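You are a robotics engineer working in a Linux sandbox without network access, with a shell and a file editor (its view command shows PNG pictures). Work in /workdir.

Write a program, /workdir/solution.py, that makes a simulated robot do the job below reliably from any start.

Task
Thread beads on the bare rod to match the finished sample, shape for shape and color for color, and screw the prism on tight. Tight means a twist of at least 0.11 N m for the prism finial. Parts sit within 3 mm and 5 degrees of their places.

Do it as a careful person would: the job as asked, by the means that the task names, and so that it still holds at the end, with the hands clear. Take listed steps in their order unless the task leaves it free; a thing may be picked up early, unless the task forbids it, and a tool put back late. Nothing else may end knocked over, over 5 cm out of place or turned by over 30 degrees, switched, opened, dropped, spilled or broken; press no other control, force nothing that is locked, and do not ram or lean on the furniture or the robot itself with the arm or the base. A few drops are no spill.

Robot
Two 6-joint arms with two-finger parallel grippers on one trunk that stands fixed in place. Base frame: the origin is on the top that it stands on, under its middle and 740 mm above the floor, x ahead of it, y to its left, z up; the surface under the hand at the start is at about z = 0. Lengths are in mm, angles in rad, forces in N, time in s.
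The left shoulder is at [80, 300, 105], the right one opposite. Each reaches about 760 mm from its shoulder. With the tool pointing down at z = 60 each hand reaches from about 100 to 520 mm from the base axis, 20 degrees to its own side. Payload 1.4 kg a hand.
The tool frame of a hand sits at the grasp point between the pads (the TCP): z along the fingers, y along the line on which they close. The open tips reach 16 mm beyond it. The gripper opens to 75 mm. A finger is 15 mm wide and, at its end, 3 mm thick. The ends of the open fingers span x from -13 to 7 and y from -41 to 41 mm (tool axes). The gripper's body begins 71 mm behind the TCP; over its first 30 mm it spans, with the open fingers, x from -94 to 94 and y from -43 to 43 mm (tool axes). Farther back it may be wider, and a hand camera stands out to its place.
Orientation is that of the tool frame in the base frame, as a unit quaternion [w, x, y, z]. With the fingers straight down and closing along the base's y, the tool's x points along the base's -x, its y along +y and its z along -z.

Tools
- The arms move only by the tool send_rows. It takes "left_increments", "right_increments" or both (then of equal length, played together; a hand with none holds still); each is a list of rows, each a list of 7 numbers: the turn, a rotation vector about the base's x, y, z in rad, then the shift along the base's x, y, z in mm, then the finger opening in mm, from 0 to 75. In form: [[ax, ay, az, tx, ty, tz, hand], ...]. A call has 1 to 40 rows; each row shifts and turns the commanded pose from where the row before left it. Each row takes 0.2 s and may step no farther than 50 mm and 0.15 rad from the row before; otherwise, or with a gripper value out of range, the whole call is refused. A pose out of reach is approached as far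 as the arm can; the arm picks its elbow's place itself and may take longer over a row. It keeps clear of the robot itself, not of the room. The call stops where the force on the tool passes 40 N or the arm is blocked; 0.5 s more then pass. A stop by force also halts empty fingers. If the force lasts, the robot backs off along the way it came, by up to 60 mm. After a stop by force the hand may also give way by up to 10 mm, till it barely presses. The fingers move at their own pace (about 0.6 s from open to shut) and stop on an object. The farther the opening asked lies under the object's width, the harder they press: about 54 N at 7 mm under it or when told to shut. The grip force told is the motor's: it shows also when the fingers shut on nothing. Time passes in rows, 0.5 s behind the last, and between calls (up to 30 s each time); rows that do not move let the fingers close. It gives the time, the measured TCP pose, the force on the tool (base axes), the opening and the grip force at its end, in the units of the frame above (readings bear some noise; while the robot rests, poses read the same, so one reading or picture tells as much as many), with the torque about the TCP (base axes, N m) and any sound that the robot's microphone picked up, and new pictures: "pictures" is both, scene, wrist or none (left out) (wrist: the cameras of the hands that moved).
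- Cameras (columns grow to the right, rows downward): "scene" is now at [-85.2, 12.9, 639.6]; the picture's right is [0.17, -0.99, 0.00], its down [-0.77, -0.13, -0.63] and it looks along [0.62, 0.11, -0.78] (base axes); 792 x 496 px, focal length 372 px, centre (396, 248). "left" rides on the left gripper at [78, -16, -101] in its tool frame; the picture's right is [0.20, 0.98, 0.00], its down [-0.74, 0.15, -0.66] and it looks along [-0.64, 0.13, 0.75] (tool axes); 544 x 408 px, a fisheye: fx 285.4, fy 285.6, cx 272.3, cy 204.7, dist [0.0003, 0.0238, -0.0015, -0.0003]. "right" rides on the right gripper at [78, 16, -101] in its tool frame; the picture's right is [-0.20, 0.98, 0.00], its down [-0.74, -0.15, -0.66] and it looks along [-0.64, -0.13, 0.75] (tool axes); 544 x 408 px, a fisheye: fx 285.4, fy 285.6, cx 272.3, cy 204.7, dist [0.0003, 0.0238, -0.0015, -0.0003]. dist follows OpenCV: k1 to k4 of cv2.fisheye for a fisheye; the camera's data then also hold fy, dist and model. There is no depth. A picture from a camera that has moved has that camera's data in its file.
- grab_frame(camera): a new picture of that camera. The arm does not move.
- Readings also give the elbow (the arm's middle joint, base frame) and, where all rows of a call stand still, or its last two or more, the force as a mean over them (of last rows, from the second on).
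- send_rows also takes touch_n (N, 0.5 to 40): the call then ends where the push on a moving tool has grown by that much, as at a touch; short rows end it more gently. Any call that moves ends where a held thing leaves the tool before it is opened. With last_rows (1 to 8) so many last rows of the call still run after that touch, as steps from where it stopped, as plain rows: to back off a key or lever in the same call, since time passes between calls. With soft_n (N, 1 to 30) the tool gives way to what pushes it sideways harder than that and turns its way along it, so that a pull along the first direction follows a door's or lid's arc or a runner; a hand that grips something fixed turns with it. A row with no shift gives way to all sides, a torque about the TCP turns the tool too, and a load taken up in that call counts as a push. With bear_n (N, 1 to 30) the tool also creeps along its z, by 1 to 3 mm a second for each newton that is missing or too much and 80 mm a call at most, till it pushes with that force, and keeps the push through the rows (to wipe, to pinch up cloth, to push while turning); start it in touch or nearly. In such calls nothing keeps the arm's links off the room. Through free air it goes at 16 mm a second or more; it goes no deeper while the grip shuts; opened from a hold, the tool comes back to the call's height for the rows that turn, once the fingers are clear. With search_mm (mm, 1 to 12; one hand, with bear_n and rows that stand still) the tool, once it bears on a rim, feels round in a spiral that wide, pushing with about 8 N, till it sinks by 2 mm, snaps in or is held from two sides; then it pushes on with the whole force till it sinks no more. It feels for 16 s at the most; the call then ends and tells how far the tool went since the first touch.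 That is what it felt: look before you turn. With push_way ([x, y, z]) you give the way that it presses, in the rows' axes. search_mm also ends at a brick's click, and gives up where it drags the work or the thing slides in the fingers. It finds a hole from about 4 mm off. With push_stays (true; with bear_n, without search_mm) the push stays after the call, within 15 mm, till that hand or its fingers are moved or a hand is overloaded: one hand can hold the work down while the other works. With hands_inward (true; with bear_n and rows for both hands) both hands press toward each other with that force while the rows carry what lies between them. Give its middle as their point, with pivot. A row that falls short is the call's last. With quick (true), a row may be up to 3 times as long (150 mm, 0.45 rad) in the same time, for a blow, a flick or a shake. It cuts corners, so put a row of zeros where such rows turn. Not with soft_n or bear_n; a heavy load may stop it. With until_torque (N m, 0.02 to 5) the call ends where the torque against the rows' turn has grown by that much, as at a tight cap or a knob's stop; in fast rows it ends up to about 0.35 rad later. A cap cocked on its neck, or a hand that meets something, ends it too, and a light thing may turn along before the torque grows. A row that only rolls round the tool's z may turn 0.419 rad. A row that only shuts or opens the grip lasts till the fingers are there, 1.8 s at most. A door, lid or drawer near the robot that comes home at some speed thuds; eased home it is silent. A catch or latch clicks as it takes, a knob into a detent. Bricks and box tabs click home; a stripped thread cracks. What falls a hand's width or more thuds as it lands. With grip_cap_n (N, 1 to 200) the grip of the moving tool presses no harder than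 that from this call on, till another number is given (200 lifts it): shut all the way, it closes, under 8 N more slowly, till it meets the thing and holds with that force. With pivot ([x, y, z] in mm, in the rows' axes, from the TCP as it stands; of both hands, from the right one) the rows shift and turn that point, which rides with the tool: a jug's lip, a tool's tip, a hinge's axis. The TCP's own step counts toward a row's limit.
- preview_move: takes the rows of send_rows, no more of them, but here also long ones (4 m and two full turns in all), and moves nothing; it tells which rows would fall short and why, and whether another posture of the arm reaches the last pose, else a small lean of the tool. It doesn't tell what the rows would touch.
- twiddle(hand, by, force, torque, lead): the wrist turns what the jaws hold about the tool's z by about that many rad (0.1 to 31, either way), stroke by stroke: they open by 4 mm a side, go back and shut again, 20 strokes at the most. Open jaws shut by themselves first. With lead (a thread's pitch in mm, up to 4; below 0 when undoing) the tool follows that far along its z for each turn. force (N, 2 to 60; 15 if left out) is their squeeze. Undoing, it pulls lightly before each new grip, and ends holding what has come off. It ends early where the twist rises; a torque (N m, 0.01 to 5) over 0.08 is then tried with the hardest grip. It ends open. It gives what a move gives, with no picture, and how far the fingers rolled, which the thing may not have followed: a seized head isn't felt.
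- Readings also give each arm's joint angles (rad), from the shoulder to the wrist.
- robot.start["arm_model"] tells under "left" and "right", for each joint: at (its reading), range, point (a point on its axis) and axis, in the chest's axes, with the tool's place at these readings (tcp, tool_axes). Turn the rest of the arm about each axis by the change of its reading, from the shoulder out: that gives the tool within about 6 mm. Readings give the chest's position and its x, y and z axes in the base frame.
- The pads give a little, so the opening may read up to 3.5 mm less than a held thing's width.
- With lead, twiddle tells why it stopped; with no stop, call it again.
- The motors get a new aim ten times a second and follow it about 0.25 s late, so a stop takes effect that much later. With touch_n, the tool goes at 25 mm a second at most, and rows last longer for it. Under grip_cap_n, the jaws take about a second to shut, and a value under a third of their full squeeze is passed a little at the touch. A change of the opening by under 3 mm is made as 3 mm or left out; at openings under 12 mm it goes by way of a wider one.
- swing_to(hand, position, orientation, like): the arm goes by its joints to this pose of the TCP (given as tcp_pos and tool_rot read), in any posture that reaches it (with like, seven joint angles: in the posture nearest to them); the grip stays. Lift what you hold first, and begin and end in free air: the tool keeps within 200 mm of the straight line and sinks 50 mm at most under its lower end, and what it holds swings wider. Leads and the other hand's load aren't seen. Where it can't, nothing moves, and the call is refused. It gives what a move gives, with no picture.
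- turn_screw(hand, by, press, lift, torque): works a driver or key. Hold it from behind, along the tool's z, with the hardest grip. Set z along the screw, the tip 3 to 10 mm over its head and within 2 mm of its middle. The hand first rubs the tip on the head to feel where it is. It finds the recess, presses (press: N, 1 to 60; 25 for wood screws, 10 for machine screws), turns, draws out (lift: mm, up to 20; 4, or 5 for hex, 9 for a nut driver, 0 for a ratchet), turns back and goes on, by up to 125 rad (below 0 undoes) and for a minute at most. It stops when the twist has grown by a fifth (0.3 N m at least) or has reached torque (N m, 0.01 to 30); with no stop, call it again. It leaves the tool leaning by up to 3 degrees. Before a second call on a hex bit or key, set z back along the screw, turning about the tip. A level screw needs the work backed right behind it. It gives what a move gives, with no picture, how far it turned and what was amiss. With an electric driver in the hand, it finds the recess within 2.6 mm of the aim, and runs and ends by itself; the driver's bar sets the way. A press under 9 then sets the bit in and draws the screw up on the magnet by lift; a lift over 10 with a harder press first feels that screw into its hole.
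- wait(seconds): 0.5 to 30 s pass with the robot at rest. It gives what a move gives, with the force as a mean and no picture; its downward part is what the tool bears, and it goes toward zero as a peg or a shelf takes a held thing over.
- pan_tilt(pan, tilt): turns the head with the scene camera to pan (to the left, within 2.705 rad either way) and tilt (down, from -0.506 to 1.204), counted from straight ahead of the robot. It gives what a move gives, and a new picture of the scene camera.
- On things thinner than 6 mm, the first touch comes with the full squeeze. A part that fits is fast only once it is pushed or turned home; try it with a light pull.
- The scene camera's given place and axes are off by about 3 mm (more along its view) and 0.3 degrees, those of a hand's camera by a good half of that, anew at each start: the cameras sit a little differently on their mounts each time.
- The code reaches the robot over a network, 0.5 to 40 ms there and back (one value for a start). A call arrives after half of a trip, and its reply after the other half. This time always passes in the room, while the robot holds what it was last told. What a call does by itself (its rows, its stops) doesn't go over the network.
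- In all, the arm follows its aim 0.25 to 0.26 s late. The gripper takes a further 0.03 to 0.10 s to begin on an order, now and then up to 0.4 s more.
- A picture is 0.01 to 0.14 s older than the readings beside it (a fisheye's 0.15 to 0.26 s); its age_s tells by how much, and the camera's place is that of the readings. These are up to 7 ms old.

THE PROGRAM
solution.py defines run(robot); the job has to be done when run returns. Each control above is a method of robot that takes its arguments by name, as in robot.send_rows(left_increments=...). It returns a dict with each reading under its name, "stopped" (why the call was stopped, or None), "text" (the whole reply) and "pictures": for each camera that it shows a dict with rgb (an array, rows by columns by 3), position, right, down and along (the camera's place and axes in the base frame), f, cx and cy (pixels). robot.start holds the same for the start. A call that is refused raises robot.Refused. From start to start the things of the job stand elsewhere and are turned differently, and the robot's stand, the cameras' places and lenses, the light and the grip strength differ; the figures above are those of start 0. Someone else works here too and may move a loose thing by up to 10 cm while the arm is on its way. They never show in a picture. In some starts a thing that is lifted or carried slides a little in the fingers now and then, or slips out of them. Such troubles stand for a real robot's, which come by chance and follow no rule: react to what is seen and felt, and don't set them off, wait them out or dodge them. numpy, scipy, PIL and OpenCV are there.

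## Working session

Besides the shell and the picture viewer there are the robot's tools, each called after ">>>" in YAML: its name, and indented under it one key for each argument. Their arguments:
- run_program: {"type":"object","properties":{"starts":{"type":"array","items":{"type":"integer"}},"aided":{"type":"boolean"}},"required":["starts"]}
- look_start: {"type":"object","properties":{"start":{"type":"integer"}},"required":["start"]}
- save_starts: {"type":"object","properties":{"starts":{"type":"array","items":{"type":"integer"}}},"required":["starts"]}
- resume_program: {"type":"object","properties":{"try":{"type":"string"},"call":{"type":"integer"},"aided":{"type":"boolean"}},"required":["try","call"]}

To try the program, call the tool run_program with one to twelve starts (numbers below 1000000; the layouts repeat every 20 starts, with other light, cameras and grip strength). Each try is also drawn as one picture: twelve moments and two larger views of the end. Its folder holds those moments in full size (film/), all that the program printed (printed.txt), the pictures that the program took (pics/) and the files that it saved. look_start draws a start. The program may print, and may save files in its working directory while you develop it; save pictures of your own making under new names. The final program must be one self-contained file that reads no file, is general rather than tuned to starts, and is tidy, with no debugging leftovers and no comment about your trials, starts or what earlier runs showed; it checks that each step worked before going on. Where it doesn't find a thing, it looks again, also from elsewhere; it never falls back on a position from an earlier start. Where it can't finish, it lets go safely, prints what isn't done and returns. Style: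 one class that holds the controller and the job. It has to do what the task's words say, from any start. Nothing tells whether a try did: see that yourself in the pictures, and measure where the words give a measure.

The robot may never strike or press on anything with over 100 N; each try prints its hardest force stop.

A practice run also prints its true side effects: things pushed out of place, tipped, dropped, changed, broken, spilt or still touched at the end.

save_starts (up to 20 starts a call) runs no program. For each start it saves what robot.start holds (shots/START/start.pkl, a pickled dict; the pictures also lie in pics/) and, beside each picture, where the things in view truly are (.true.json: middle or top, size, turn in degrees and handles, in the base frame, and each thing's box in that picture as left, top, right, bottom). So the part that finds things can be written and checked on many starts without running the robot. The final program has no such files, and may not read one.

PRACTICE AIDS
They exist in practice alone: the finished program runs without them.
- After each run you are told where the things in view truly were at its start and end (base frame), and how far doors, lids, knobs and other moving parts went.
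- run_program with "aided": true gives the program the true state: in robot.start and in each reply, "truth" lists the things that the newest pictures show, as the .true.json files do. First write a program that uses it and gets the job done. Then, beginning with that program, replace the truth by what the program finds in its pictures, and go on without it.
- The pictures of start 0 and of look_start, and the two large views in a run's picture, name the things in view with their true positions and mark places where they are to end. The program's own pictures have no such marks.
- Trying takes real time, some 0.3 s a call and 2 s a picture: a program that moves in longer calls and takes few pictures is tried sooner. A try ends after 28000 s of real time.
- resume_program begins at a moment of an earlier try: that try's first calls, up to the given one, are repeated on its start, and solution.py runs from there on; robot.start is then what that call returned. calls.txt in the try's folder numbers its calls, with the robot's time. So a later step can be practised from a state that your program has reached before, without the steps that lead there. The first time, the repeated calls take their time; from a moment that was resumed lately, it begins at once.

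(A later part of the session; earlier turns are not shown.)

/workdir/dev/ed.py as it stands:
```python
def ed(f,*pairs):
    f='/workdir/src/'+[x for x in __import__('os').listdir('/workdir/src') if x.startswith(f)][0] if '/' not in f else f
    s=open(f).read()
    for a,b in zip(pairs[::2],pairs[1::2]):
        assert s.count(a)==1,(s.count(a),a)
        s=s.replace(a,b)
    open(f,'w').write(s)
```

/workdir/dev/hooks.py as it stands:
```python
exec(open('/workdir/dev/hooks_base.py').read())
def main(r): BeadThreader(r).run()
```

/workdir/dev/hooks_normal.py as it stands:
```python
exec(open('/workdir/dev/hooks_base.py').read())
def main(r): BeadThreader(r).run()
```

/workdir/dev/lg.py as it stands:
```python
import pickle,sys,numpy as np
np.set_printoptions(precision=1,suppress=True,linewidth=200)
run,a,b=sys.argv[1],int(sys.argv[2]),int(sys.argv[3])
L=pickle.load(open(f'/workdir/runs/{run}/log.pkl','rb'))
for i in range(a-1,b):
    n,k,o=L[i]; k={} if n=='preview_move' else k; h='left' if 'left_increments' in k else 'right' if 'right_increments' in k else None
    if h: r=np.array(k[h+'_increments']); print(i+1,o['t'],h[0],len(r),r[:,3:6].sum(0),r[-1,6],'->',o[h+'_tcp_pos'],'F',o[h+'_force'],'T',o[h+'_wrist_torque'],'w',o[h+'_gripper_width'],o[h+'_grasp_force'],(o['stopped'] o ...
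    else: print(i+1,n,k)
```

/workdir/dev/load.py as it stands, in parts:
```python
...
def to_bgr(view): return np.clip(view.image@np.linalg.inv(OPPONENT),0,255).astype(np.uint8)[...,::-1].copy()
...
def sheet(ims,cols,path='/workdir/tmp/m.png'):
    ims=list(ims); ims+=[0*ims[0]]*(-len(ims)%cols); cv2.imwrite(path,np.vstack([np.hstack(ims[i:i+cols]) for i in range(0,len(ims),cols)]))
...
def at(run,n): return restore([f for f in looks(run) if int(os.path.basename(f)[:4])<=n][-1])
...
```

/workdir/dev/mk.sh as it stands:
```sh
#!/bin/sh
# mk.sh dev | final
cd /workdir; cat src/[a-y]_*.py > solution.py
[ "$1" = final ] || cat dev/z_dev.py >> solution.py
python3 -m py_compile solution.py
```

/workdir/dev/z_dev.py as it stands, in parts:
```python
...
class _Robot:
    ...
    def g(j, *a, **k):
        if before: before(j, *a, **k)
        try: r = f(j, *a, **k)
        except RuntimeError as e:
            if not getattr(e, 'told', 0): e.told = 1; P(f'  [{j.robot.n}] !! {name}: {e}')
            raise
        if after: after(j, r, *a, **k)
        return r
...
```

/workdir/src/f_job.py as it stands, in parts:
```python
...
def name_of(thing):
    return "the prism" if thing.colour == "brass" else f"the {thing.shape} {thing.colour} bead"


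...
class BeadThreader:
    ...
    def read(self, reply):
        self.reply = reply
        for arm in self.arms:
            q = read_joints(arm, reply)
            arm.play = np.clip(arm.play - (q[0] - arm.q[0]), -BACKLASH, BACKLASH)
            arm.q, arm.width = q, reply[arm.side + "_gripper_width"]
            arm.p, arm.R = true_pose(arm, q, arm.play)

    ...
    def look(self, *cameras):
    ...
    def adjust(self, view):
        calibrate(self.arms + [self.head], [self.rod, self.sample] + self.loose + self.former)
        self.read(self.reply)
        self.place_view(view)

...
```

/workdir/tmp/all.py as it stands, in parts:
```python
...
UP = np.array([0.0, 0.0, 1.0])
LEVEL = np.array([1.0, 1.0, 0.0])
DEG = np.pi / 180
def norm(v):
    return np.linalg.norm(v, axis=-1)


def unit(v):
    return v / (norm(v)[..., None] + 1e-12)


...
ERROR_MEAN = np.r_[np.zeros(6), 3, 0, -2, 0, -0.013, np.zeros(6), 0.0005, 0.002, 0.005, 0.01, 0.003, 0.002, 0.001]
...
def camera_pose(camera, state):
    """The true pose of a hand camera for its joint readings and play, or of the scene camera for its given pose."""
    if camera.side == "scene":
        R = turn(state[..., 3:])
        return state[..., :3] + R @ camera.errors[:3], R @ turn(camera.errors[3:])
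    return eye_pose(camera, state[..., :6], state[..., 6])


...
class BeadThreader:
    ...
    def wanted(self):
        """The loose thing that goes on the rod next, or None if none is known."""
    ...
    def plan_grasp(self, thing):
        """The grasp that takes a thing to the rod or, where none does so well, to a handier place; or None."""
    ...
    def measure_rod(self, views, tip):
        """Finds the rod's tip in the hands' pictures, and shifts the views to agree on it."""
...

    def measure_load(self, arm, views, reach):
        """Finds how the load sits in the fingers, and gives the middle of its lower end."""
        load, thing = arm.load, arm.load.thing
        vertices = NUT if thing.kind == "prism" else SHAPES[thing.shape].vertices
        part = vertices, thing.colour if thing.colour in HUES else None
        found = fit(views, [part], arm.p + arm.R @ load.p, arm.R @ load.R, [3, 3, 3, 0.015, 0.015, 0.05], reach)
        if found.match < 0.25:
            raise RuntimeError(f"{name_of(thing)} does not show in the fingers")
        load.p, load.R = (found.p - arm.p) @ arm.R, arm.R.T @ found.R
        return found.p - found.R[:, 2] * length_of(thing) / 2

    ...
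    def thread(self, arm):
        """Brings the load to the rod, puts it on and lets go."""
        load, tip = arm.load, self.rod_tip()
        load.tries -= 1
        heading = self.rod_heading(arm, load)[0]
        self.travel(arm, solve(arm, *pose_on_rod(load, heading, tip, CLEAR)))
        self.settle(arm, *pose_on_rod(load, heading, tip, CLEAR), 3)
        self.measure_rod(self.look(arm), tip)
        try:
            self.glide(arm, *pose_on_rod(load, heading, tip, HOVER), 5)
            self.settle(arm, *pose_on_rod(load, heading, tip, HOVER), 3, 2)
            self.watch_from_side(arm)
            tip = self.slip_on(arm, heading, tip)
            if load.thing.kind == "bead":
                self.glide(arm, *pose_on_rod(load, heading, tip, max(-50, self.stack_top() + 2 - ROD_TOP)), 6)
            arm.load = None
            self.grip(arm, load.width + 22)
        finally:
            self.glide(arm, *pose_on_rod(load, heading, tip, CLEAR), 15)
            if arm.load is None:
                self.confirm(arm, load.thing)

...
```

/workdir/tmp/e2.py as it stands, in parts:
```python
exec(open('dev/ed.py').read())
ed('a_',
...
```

```bash
cd /workdir && for r in 40 55 68; do echo == $r; grep -v 'stops so far' runs/032_start$r/out.txt | grep -B14 -A10 '!!' | cut -c1-190 | head -75; done
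```

```text
== 40
  [226] TEXT ['heard: thud']
[230]   SHOWS True 0.83
[230] MOUNTED 3
[234] t=387 survey scene eye [-91.   1. 635.] n=12 res [0.5 0.3 0.2] med 0.12 loose 10 former 3
[237] t=393 survey left eye [193. 226. 109.] n=6 res [0.5 0.4 0.4] med 0.36 loose 10 former 3
[237] APPROACH the faceted blue bead [331.7 192.4  13. ] tilt 0 left lean 38 merit 13.4 
[238]   settle [-0.3 -0.9  0.5]
[240]   settle [-0.7 -0.8 -0.3]
[243]   settle [-0.5  0.1 -1. ]
[245] TAKEN width 29.2 29.8 [-1.   0.   6.6]
[246]   settle [ 2.   1.6 -0.8]
[248]   rod [246.2  53.7 264.3] [-8.3  9.3  0.8] [array([ 0.2, -0.2, -0.2])] m [0.82]
[249]   settle [ 0.6 -0.2  1.2]
[253]   rod [254.7  45.1 260.4] [ 0.1  0.8 -3.1] [array([ 0.3, -0.3, -0.2]), array([-0.,  0.,  2.])] m [0.68, 0.73]
  [253] !! measure_load: the faceted blue bead does not show in the fingers
[258] t=427 survey scene eye [-91.   1. 634.] n=11 res [1.7 0.3 0.2] med 0.12 loose 9 former 4
[259]   settle [ 0.9  1.5 -0.6]
[261]   rod [245.2  54.8 264.4] [-9.4 10.4  0.9] [array([ 0.2, -0.2, -0.2])] m [0.8]
[264]   settle [-0.5 -2.2  6.5]
[268]   rod [259.   34.2 263.8] [  4.5 -10.2   0.3] [array([ 0.4, -0.4,  1.9]), array([-0. ,  0.1, -1.7])] m [0.59, 0.71]
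  [268] !! measure_load: the faceted blue bead does not show in the fingers
[273] t=453 survey scene eye [-91.   1. 634.] n=11 res [0.5 0.3 0.2] med 0.11 loose 9 former 4
[278]   settle [ 4.  -0.5  4.5]
[281] PUT [371.6 278.8  13. ]
[284] t=474 survey scene eye [-91.   1. 634.] n=12 res [1.4 0.3 0.2] med 0.10 loose 10 former 4
[287] t=481 survey left eye [268. 344.  98.] n=5 res [0.9 0.6 0.3] med 0.28 loose 10 former 4
[290] t=484 survey left eye [243. 322.  97.] n=5 res [0.8 0.4 0.2] med 0.19 loose 10 former 4
[290] APPROACH the faceted blue bead [386.1 278.   13. ] tilt 0 left lean 42 merit 14.3 
[291]   settle [0.  0.3 0.9]
[292]   settle [0.1 0.5 1. ]
[294]   settle [ 0.1 -0.1  0.1]
== 55
[385]   rod [340.8  12.1 263.1] [ 2.4  0.4 -0.4] [array([-0.1,  0.1,  0.1])] m [0.89]
[386]   settle [-0.3  1.6  3.1]
[390]   rod [338.7  12.1 263.4] [ 0.4  0.5 -0.1] [array([-0.3,  0.2, -0.4]), array([-0.1, -0.1,  0.9])] m [0.71, 0.89]
[390]   load [ 5.2  0.1 12.3] [-0.3 -1.5  0. ] end [338.7  12.9 275.6] m 0.52
[397]   settle [-0.4 -0.3  0.1]
[403] ENTER None [-0.3 -0.2 -9.5] h -46
[406]   load [ 4.7  0.2 11.8] [ 1.8 -0.3  0. ] end [338.3  12.1 254.2] m 0.69
[412]   SHOWS True 0.78
[412] MOUNTED 7
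[416] t=634 survey scene eye [-88.  -2. 633.] n=8 res [0.5 0.5 0.3] med 0.20 loose 6 former 7
[422] t=642 survey left eye [106.  62.  98.] n=1 res [0.4] med 0.41 loose 6 former 7
[425] t=648 survey scene eye [-88.  -2. 633.] n=8 res [0.7 0.5 0.3] med 0.20 loose 6 former 8
[428] t=657 survey right eye [ 165. -232.   98.] n=2 res [1.4 0.5] med 0.92 loose 6 former 8
[598] t=666 survey right eye [ -26. -194.  137.] n=1 res [0.9] med 0.90 loose 6 former 8
  [598] !! approach: no hand can get at the round pink bead
[601] t=671 survey scene eye [-88.  -2. 632.] n=8 res [0.6 0.5 0.5] med 0.27 loose 6 former 8
[607] t=680 survey left eye [101.  15.  98.] n=1 res [2.1] med 2.15 loose 6 former 8
[610] APPROACH the round pink bead [  66.7 -129.    14. ] tilt 0 left lean 42 merit 14.3 
[612]   settle [ 1.5 -0.4 -0.4]
[614]   settle [-0.1 -0.4  1. ]
[615]   settle [-0.1 -0.4 -0.6]
[617] TAKEN width 29.9 31.0 [-0.8 -0.   5.4]
[618]   settle [-2.2 -0.5  1.4]
[620]   rod [339.2  10.9 263.2] [ 0.8 -0.8 -0.3] [array([-0.1,  0.1,  0.1])] m [0.9]
[621]   settle [-2.1  0.6  1.9]
== 68
[292]   rod [378.4  60.  264. ] [0.1 0.5 0.5] [array([-0.4,  0.2,  0.1]), array([-0.1, -0.2,  0.1])] m [0.79, 0.9]
[292]   load [0.8 0.2 8.5] [ 0.  -0.1  0. ] end [378.6  62.  275.5] m 0.68
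[296]   settle [ 0.4  0.3 -0.4]
[303] ENTER None [ 0.2  0.5 -9.6] h -37
[306]   load [0.7 0.3 8.6] [0.2 0.1 0. ] end [378.7  60.4 254.4] m 0.74
  [308] TEXT ['heard: thud']
[312]   SHOWS True 0.92
[312] MOUNTED 5
[316] t=494 survey scene eye [-87.   2. 629.] n=10 res [0.3 0.3 0.3] med 0.19 loose 8 former 5
[319] t=502 survey left eye [457. 160. 103.] n=2 res [1.  0.3] med 0.66 loose 8 former 5
[319] APPROACH the barrel green bead [521.6  22.1  13. ] tilt 0 left lean 42 merit 13.3 
[323]   settle [ 0.7  0.8 -1.4]
[325]   settle [ 0.3  0.7 -0.6]
[328]   settle [ 0.1  0.1 -1.4]
  [331] !! take: the fingers did not get hold of the barrel green bead
[334] t=523 survey scene eye [-87.   2. 629.] n=11 res [0.3 0.3 0.3] med 0.17 loose 9 former 5
[337] t=530 survey left eye [455. 135. 108.] n=1 res [0.2] med 0.24 loose 9 former 5
[341] t=542 survey right eye [435. -19.  94.] n=1 res [2.6] med 2.57 loose 9 former 5
[341] APPROACH the barrel green bead [576.   43.5  13. ] tilt 0 right lean 45 merit 12.2 
[343]   settle [ 0.3 -1.5 -1.5]
[345]   settle [ 0.1 -0.6 -1.1]
[347]   settle [0.2 0.8 0.4]
[349] TAKEN width 22.4 24.2 [ 1.5 -0.   4.8]
[351]   settle [ 0.3 -1.4  0.4]
[353]   rod [379.3  60.1 263. ] [ 2.   0.5 -0.5] [array([-0.1, -0.1,  0.1])] m [0.92]
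```

```bash
cd /workdir && cat > tmp/a.py <<'EOF'
exec(open('dev/load.py').read())
ims=[]
for n in (248,253,261,268):
    j,V=at('032_start40',n); print(n,[ (k,[x['centre'] for x in t],[x.get('turn') for x in t]) for k,t in j.T.items() if 'foot' in k or 'faceted lapis' in k], j.arms[0].p)
    ims+=[to_bgr(v) for v in V]
sheet(ims,3)
EOF
python3 tmp/a.py; python3 dev/lg.py 032_start40 244 270 | cut -c1-250
```

```text
248 [('marble foot', [[257.0, 44.0, 132.0]], [None]), ('faceted lapis bead', [[243.0, 67.0, 289.0]], [None])] [237.37  71.15 308.29]
253 [('marble foot', [[257.0, 44.0, 132.0]], [None]), ('faceted lapis bead', [[257.0, 44.0, 273.0]], [None])] [252.09  48.16 292.39]
261 [('marble foot', [[257.0, 44.0, 132.0]], [None]), ('faceted lapis bead', [[241.0, 67.0, 289.0]], [None])] [235.71  70.93 309.1 ]
268 [('marble foot', [[259.0, 38.0, 134.0]], [None]), ('faceted lapis bead', [[256.0, 41.0, 279.0]], [None])] [251.09  45.8  297.26]
244 403.6 l 1 [0. 0. 0.] 0.0 -> [329.6, 190.2, 22.7] F [-0.7, 0.6, -0.9] T [0.01, 0.0, -0.03] w 30.0 31.7 
245 405.7 l 8 [-18.1   7.   56.9] 0.0 -> [310.7, 197.8, 76.0] F [-0.7, -0.8, -0.6] T [0.02, 0.01, -0.02] w 29.2 28.5 
246 408.9 l 13 [ -74.7 -134.   236.1] 0.0 -> [238.5, 64.7, 314.8] F [-0.5, 0.6, 0.6] T [-0.01, 0.0, 0.0] w 29.2 28.3 
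247 wait {'seconds': 0.5}
248 grab_frame {'camera': 'left'}
249 412.4 l 10 [ 16.1 -21.6 -17.8] 0.0 -> [253.2, 41.3, 299.0] F [-0.3, -0.1, -1.6] T [-0.01, -0.03, 0.05] w 29.2 28.7 
250 416.2 r 16 [-119.9  374.4 -115.2] 75.0 -> [207.6, -23.1, 325.3] F [1.3, -1.1, -1.5] T [0.01, -0.06, 0.02] w 75.0 0.1 
251 wait {'seconds': 0.5}
252 grab_frame {'camera': 'left'}
253 grab_frame {'camera': 'right'}
254 419.1 l 6 [-16.1  21.6  17.8] 0.0 -> [238.1, 61.6, 313.0] F [-0.9, 0.3, -0.9] T [-0.02, 0.02, 0.0] w 29.2 28.2 
255 422.6 l 15 [ 88.1 334.1 123.9] 0.0 -> [326.8, 395.9, 435.8] F [0.2, 0.1, 0.3] T [0.02, 0.05, -0.02] w 29.2 28.5 
256 426.3 r 16 [ 119.3 -374.6  114.8] 75.0 -> [328.4, -396.6, 435.3] F [-0.7, 0.4, -0.6] T [0.05, -0.03, 0.03] w 75.0 0.0 
257 wait {'seconds': 0.5}
258 grab_frame {'camera': 'scene'}
259 433.1 l 15 [ -88.8 -333.6 -123.6] 0.0 -> [237.4, 64.7, 314.7] F [-0.2, 0.2, -2.2] T [-0.01, 0.01, -0.01] w 29.2 28.4 
260 wait {'seconds': 0.5}
261 grab_frame {'camera': 'left'}
262 436.7 l 10 [ 16.1 -21.6 -17.8] 0.0 -> [248.3, 48.4, 303.1] F [-0.9, 1.6, 1.4] T [0.02, 0.03, -0.03] w 29.2 28.7 
263 437.4 l 1 [ 3.8 -5.3 -4.4] 0.0 -> [250.5, 46.2, 303.5] F [-1.8, 1.9, 5.8] T [0.06, 0.06, 0.0] w 29.2 28.3 
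264 438.2 l 1 [ 2.  -3.5 -4.7] 0.0 -> [252.0, 39.3, 304.3] F [-1.1, 2.4, 6.8] T [0.06, 0.02, 0.01] w 29.2 28.6 
265 442.1 r 16 [-120.   369.4 -112.7] 75.0 -> [207.0, -28.2, 327.1] F [-0.1, 1.0, 1.7] T [-0.02, 0.05, -0.01] w 75.0 0.1 
266 wait {'seconds': 0.5}
267 grab_frame {'camera': 'left'}
268 grab_frame {'camera': 'right'}
269 444.9 l 6 [-16.1  21.6  17.8] 0.0 -> [243.5, 54.2, 302.5] F [-0.3, 0.2, -0.6] T [0.02, 0.01, 0.01] w 29.2 28.5 
270 448.4 l 15 [ 83.9 340.4 131.4] 0.0 -> [327.2, 394.0, 435.2] F [0.5, -0.4, -1.3] T [0.01, -0.08, 0.01] w 29.2 28.5 
```

View /workdir/tmp/m.png

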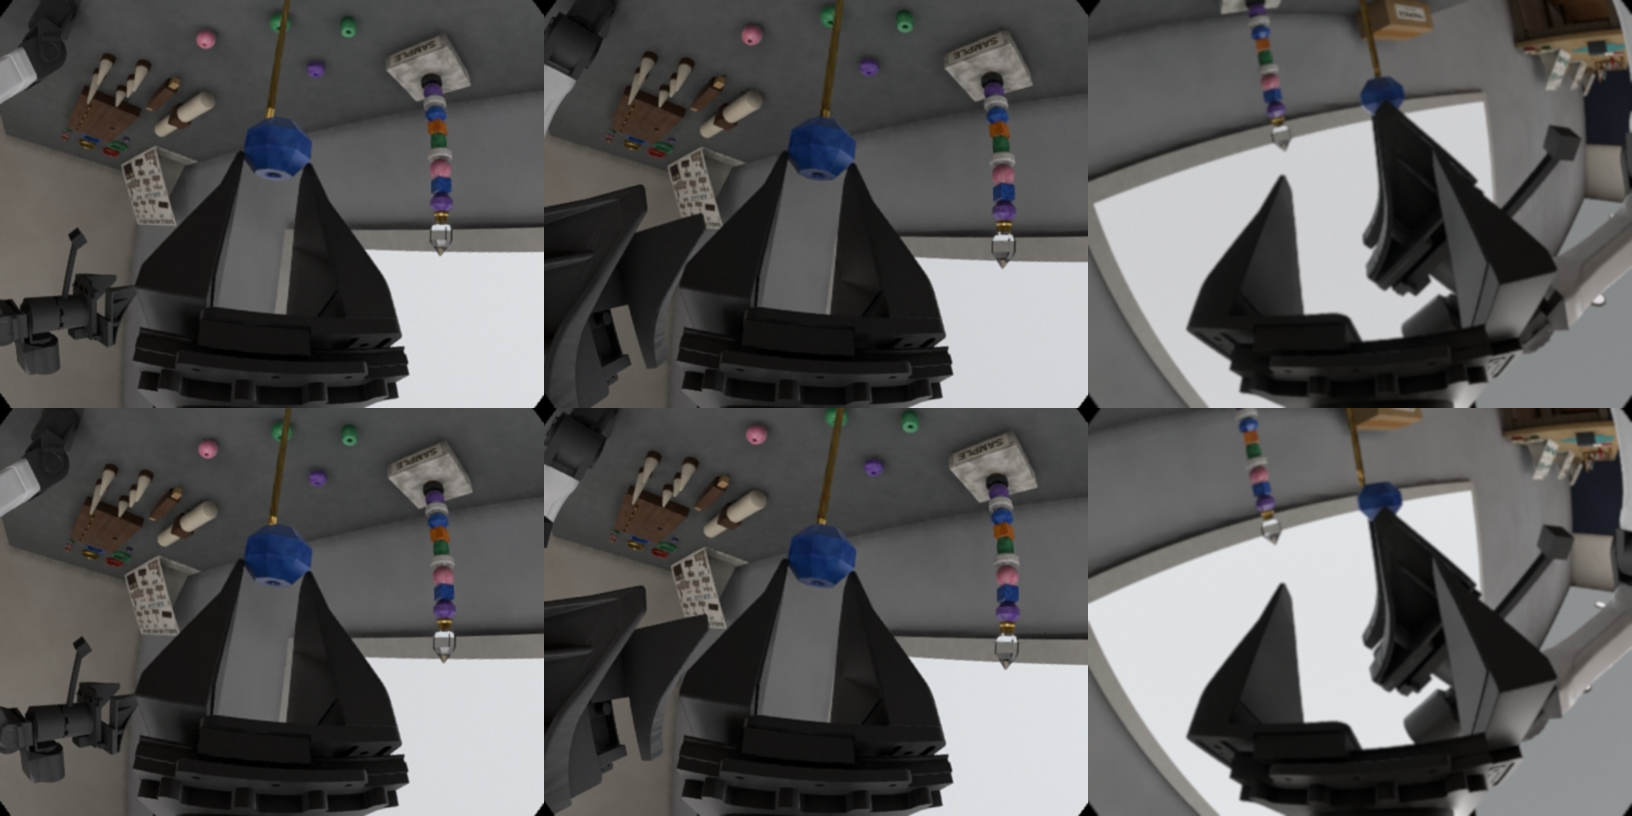

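```bash
cd /workdir && cat > tmp/slide.py <<'EOF'
exec(open('dev/load.py').read())
import re,copy
cases=[]
for d in sorted(glob.glob('runs/032_*')+glob.glob('runs/030_*')):
    run=d[5:]
    for l in open(d+'/out.txt'):
        m=re.match(r'\[(\d+)\]   rod .*m \[[\d.]+\]$',l.strip())
        if m:
            n=int(m.group(1)); j,V=at(run,n); a=[a for a in j.arms if a.load][0]; ld=a.load; c=a.p+a.R@ld.p
            T=[np.array(x['centre']) for k,t in j.T.items() for x in t if ('bead' in k or 'prism' in k)]; t=min(T,key=lambda x:norm(x-c))
            off=(j.rod.p-np.array(j.T['marble foot'][0]['centre']))*LEVEL
            cases.append((run,n,(t+off-a.p)@a.R)); 
            if norm(t+off-c)>4: print(run,n,name_of(ld.thing),(t+off-c)@a.R,(t+off-c)[2])
pickle.dump(cases,open('tmp/slide.pkl','wb')); print(len(cases))
EOF
python3 tmp/slide.py
```

```text
030_start36 114 the flat black bead [-3.07 -1.38  2.54] 0.14506365628227513
030_start39 436 the round pink bead [4.54 0.02 6.11] -7.589417648562232
032_start40 248 the faceted blue bead [ 9.09  0.06 11.64] -14.770035466162255
032_start40 261 the faceted blue bead [ 9.82 -0.09 12.08] -15.564028899330594
032_start43 194 the flat white bead [ 2.74 -0.01  2.97] -4.045791867825642
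208
```

```bash
cd /workdir && python3 - <<'EOF'
exec(open('dev/ed.py').read())
ed('g_','''    def measure_load(self, arm, views, reach):
        """Finds how the load sits in the fingers, and gives the middle of its lower end."""
''','''    def measure_load(self, arm, views, reach, slides=(0,)):
        """Finds how the load, which may have slid down, sits in the fingers; gives the middle of its lower end."""
''','''        found = fit(views, [part], arm.p + arm.R @ load.p, arm.R @ load.R, [3, 3, 3, 0.015, 0.015, 0.05], reach)
''','''        p, R, spread = arm.p + arm.R @ load.p, arm.R @ load.R, [3, 3, 3, 0.015, 0.015, 0.05]
        found = max((fit(views, [part], p - slide * UP, R, spread, reach) for slide in slides),
                    key=lambda found: found.match - 0.005 * norm(found.p - p))
''','''        self.measure_rod(self.look(arm), tip)
''','''        views = self.look(arm)
        self.measure_load(arm, views, 5, slides=(0, 6, 12, 18))
        self.measure_rod(views, tip)
''')
EOF
cat > tmp/slide2.py <<'EOF'
exec(open('dev/load.py').read())
_fit=fit; M=[]
def fit(*a,**k):
    r=_fit(*a,**k); M.append(r); return r
rows={}
for run,n,t in pickle.load(open('tmp/slide.pkl','rb')):
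    j,V=at(run,n); a=[a for a in j.arms if a.load][0]; p0=a.load.p.copy(); R0=a.load.R.copy(); del M[:]
    try: j.measure_load(a,V,5,(0,6,12,18))
    except RuntimeError as e: print(run,n,e,np.array([m.match for m in M])); continue
    m=min(M,key=lambda m:norm(m.p-a.p-a.R@a.load.p)).match
    rows.setdefault(name_of(a.load.thing),[]).append([norm(p0-t),norm(a.load.p-t),m,norm(R0[:,2]-a.load.R[:,2])/DEG])
    if norm(a.load.p-t)>4 or norm(p0-t)>4: print(run,n,name_of(a.load.thing),a.R@(p0-t),a.R@(a.load.p-t),np.array([m.match for m in M]))
for k,r in rows.items(): print(k,len(r),np.mean(r,0),np.max(r,0),np.min(r,0)[2].round(2))
EOF
python3 tmp/slide2.py
```

```text
030_start36 114 the flat black bead [-3.72 -1.97 -0.15] [-2.95  0.44  0.49] [0.75 0.62 0.35 0.2 ]
030_start36 681 the prism [0.9  0.52 0.43] [3.59 3.71 2.4 ] [0.59 0.57 0.22 0.16]
030_start39 436 the round pink bead [-0.41  0.5   7.59] [-1.36  2.27  0.68] [0.84 0.85 0.84 0.39]
030_start51 339 the barrel green bead [ 0.79  0.99 -0.42] [ 3.07  3.11 -3.13] [0.31 0.34 0.23 0.12]
032_start40 248 the faceted blue bead [-0.12 -0.06 14.77] [-0.22  1.03 -0.21] [0.09 0.19 0.82 0.81]
032_start40 261 the faceted blue bead [ 0.17 -0.3  15.56] [0.29 0.85 0.19] [0.09 0.18 0.76 0.76]
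032_start43 194 the flat white bead [ 0.03 -0.05  4.05] [-1.64  1.55  0.46] [0.57 0.72 0.24 0.19]
032_start43 349 the barrel green bead [0.13 0.   0.49] [ 2.98 -3.26 -1.46] [0.5  0.51 0.22 0.11]
032_start57 299 the cube amber bead [ 0.87 -0.96 -0.1 ] [ 4.78  0.49 -1.81] [0.71 0.7  0.3  0.25]
the flat black bead 19 [1.41 1.41 0.79 0.48] [4.21 3.02 0.86 0.98] 0.61
the round violet bead 20 [1.25 1.11 0.64 0.39] [3.4  3.37 0.81 0.89] 0.42
the flat white bead 39 [1.33 1.44 0.75 0.9 ] [4.05 2.8  0.86 2.17] 0.61
the faceted blue bead 22 [2.44 0.89 0.79 0.43] [15.57  1.59  0.9   1.28] 0.63
the cube amber bead 19 [1.   1.52 0.69 0.45] [1.81 5.13 0.84 0.96] 0.61
the barrel green bead 19 [0.99 1.87 0.5  0.52] [3.04 5.37 0.68 1.65] 0.34
the round pink bead 19 [1.56 1.34 0.68 0.32] [7.62 2.73 0.85 0.65] 0.43
the cube blue bead 18 [1.24 1.28 0.7  0.66] [2.46 3.21 0.81 1.11] 0.57
the faceted violet bead 17 [1.53 1.12 0.7  0.35] [3.91 1.73 0.85 0.87] 0.6
the prism 16 [1.36 1.72 0.71 0.67] [2.39 5.69 0.79 1.45] 0.59
```

```bash
cd /workdir && cat > tmp/a.py <<'EOF'
exec(open('dev/load.py').read())
for run in ('032_start62','032_start67','032_start41'):
    j,V=at(run,300)
    for a in j.arms: a.errors=ERROR_MEAN.copy()
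    for _ in range(3):
        t=time.time(); j.adjust(V[0]); t=time.time()-t
        res={}
        for th in [j.rod,j.sample]+j.loose+j.former:
            for s in th.sights.values():
                c=[c for c in j.arms+[j.head] if c.side==s.side][0]; p,R=camera_pose(c,s.state); res.setdefault(s.side,[]).append(norm(unit(th.p+s.offset-p)@R-s.way)*285)
        print(run,round(t,1),{k:np.percentile(r,[50,90,100]) for k,r in res.items()},j.arms[1].errors[:6]/DEG,j.arms[1].errors[6:9])
    t=time.time(); g=j.plan_grasp(j.wanted()); print(g.merit,time.time()-t)
EOF
python3 tmp/a.py; cp dev/hooks_normal.py dev/hooks.py; sh dev/mk.sh dev; df -h /workdir | tail -1
```

```text
032_start62 0.1 {'scene': array([0.14, 0.36, 1.2 ]), 'left': array([0.4 , 1.  , 2.35]), 'right': array([0.49, 1.01, 1.87])} [-0.02  0.28  0.25 -7.9  -0.37  1.35] [0.48 0.01 1.4 ]
032_start62 0.1 {'scene': array([0.13, 0.36, 1.2 ]), 'left': array([0.39, 1.03, 2.34]), 'right': array([0.41, 1.15, 1.9 ])} [-0.01  0.24  0.22 -7.86 -0.37  1.35] [0.63 0.08 1.48]
032_start62 0.1 {'scene': array([0.13, 0.36, 1.2 ]), 'left': array([0.39, 1.03, 2.34]), 'right': array([0.41, 1.14, 1.9 ])} [-0.01  0.24  0.22 -7.86 -0.37  1.35] [0.63 0.08 1.48]
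13.569333414341155 0.12425684928894043
032_start67 0.1 {'scene': array([0.15, 0.24, 0.53]), 'left': array([0.27, 0.61, 1.39]), 'right': array([0.34, 1.49, 8.61])} [ 0.23  0.72  0.11 -6.76  1.52 -3.  ] [ 1.61  6.36 -3.94]
032_start67 0.1 {'scene': array([0.15, 0.24, 0.54]), 'left': array([0.28, 0.62, 1.41]), 'right': array([0.34, 1.51, 8.08])} [ 0.23  0.7   0.11 -6.76  1.53 -3.01] [ 1.65  6.36 -3.89]
032_start67 0.1 {'scene': array([0.15, 0.24, 0.54]), 'left': array([0.28, 0.62, 1.41]), 'right': array([0.34, 1.51, 8.07])} [ 0.23  0.7   0.11 -6.76  1.53 -3.01] [ 1.65  6.36 -3.89]
/dev/vda        252G   16G   66G  20% /
Traceback (most recent call last):
  File "/workdir/tmp/a.py", line 12, in <module>
    t=time.time(); g=j.plan_grasp(j.wanted()); print(g.merit,time.time()-t)
                                                     ^^^^^^^
AttributeError: 'NoneType' object has no attribute 'merit'
```

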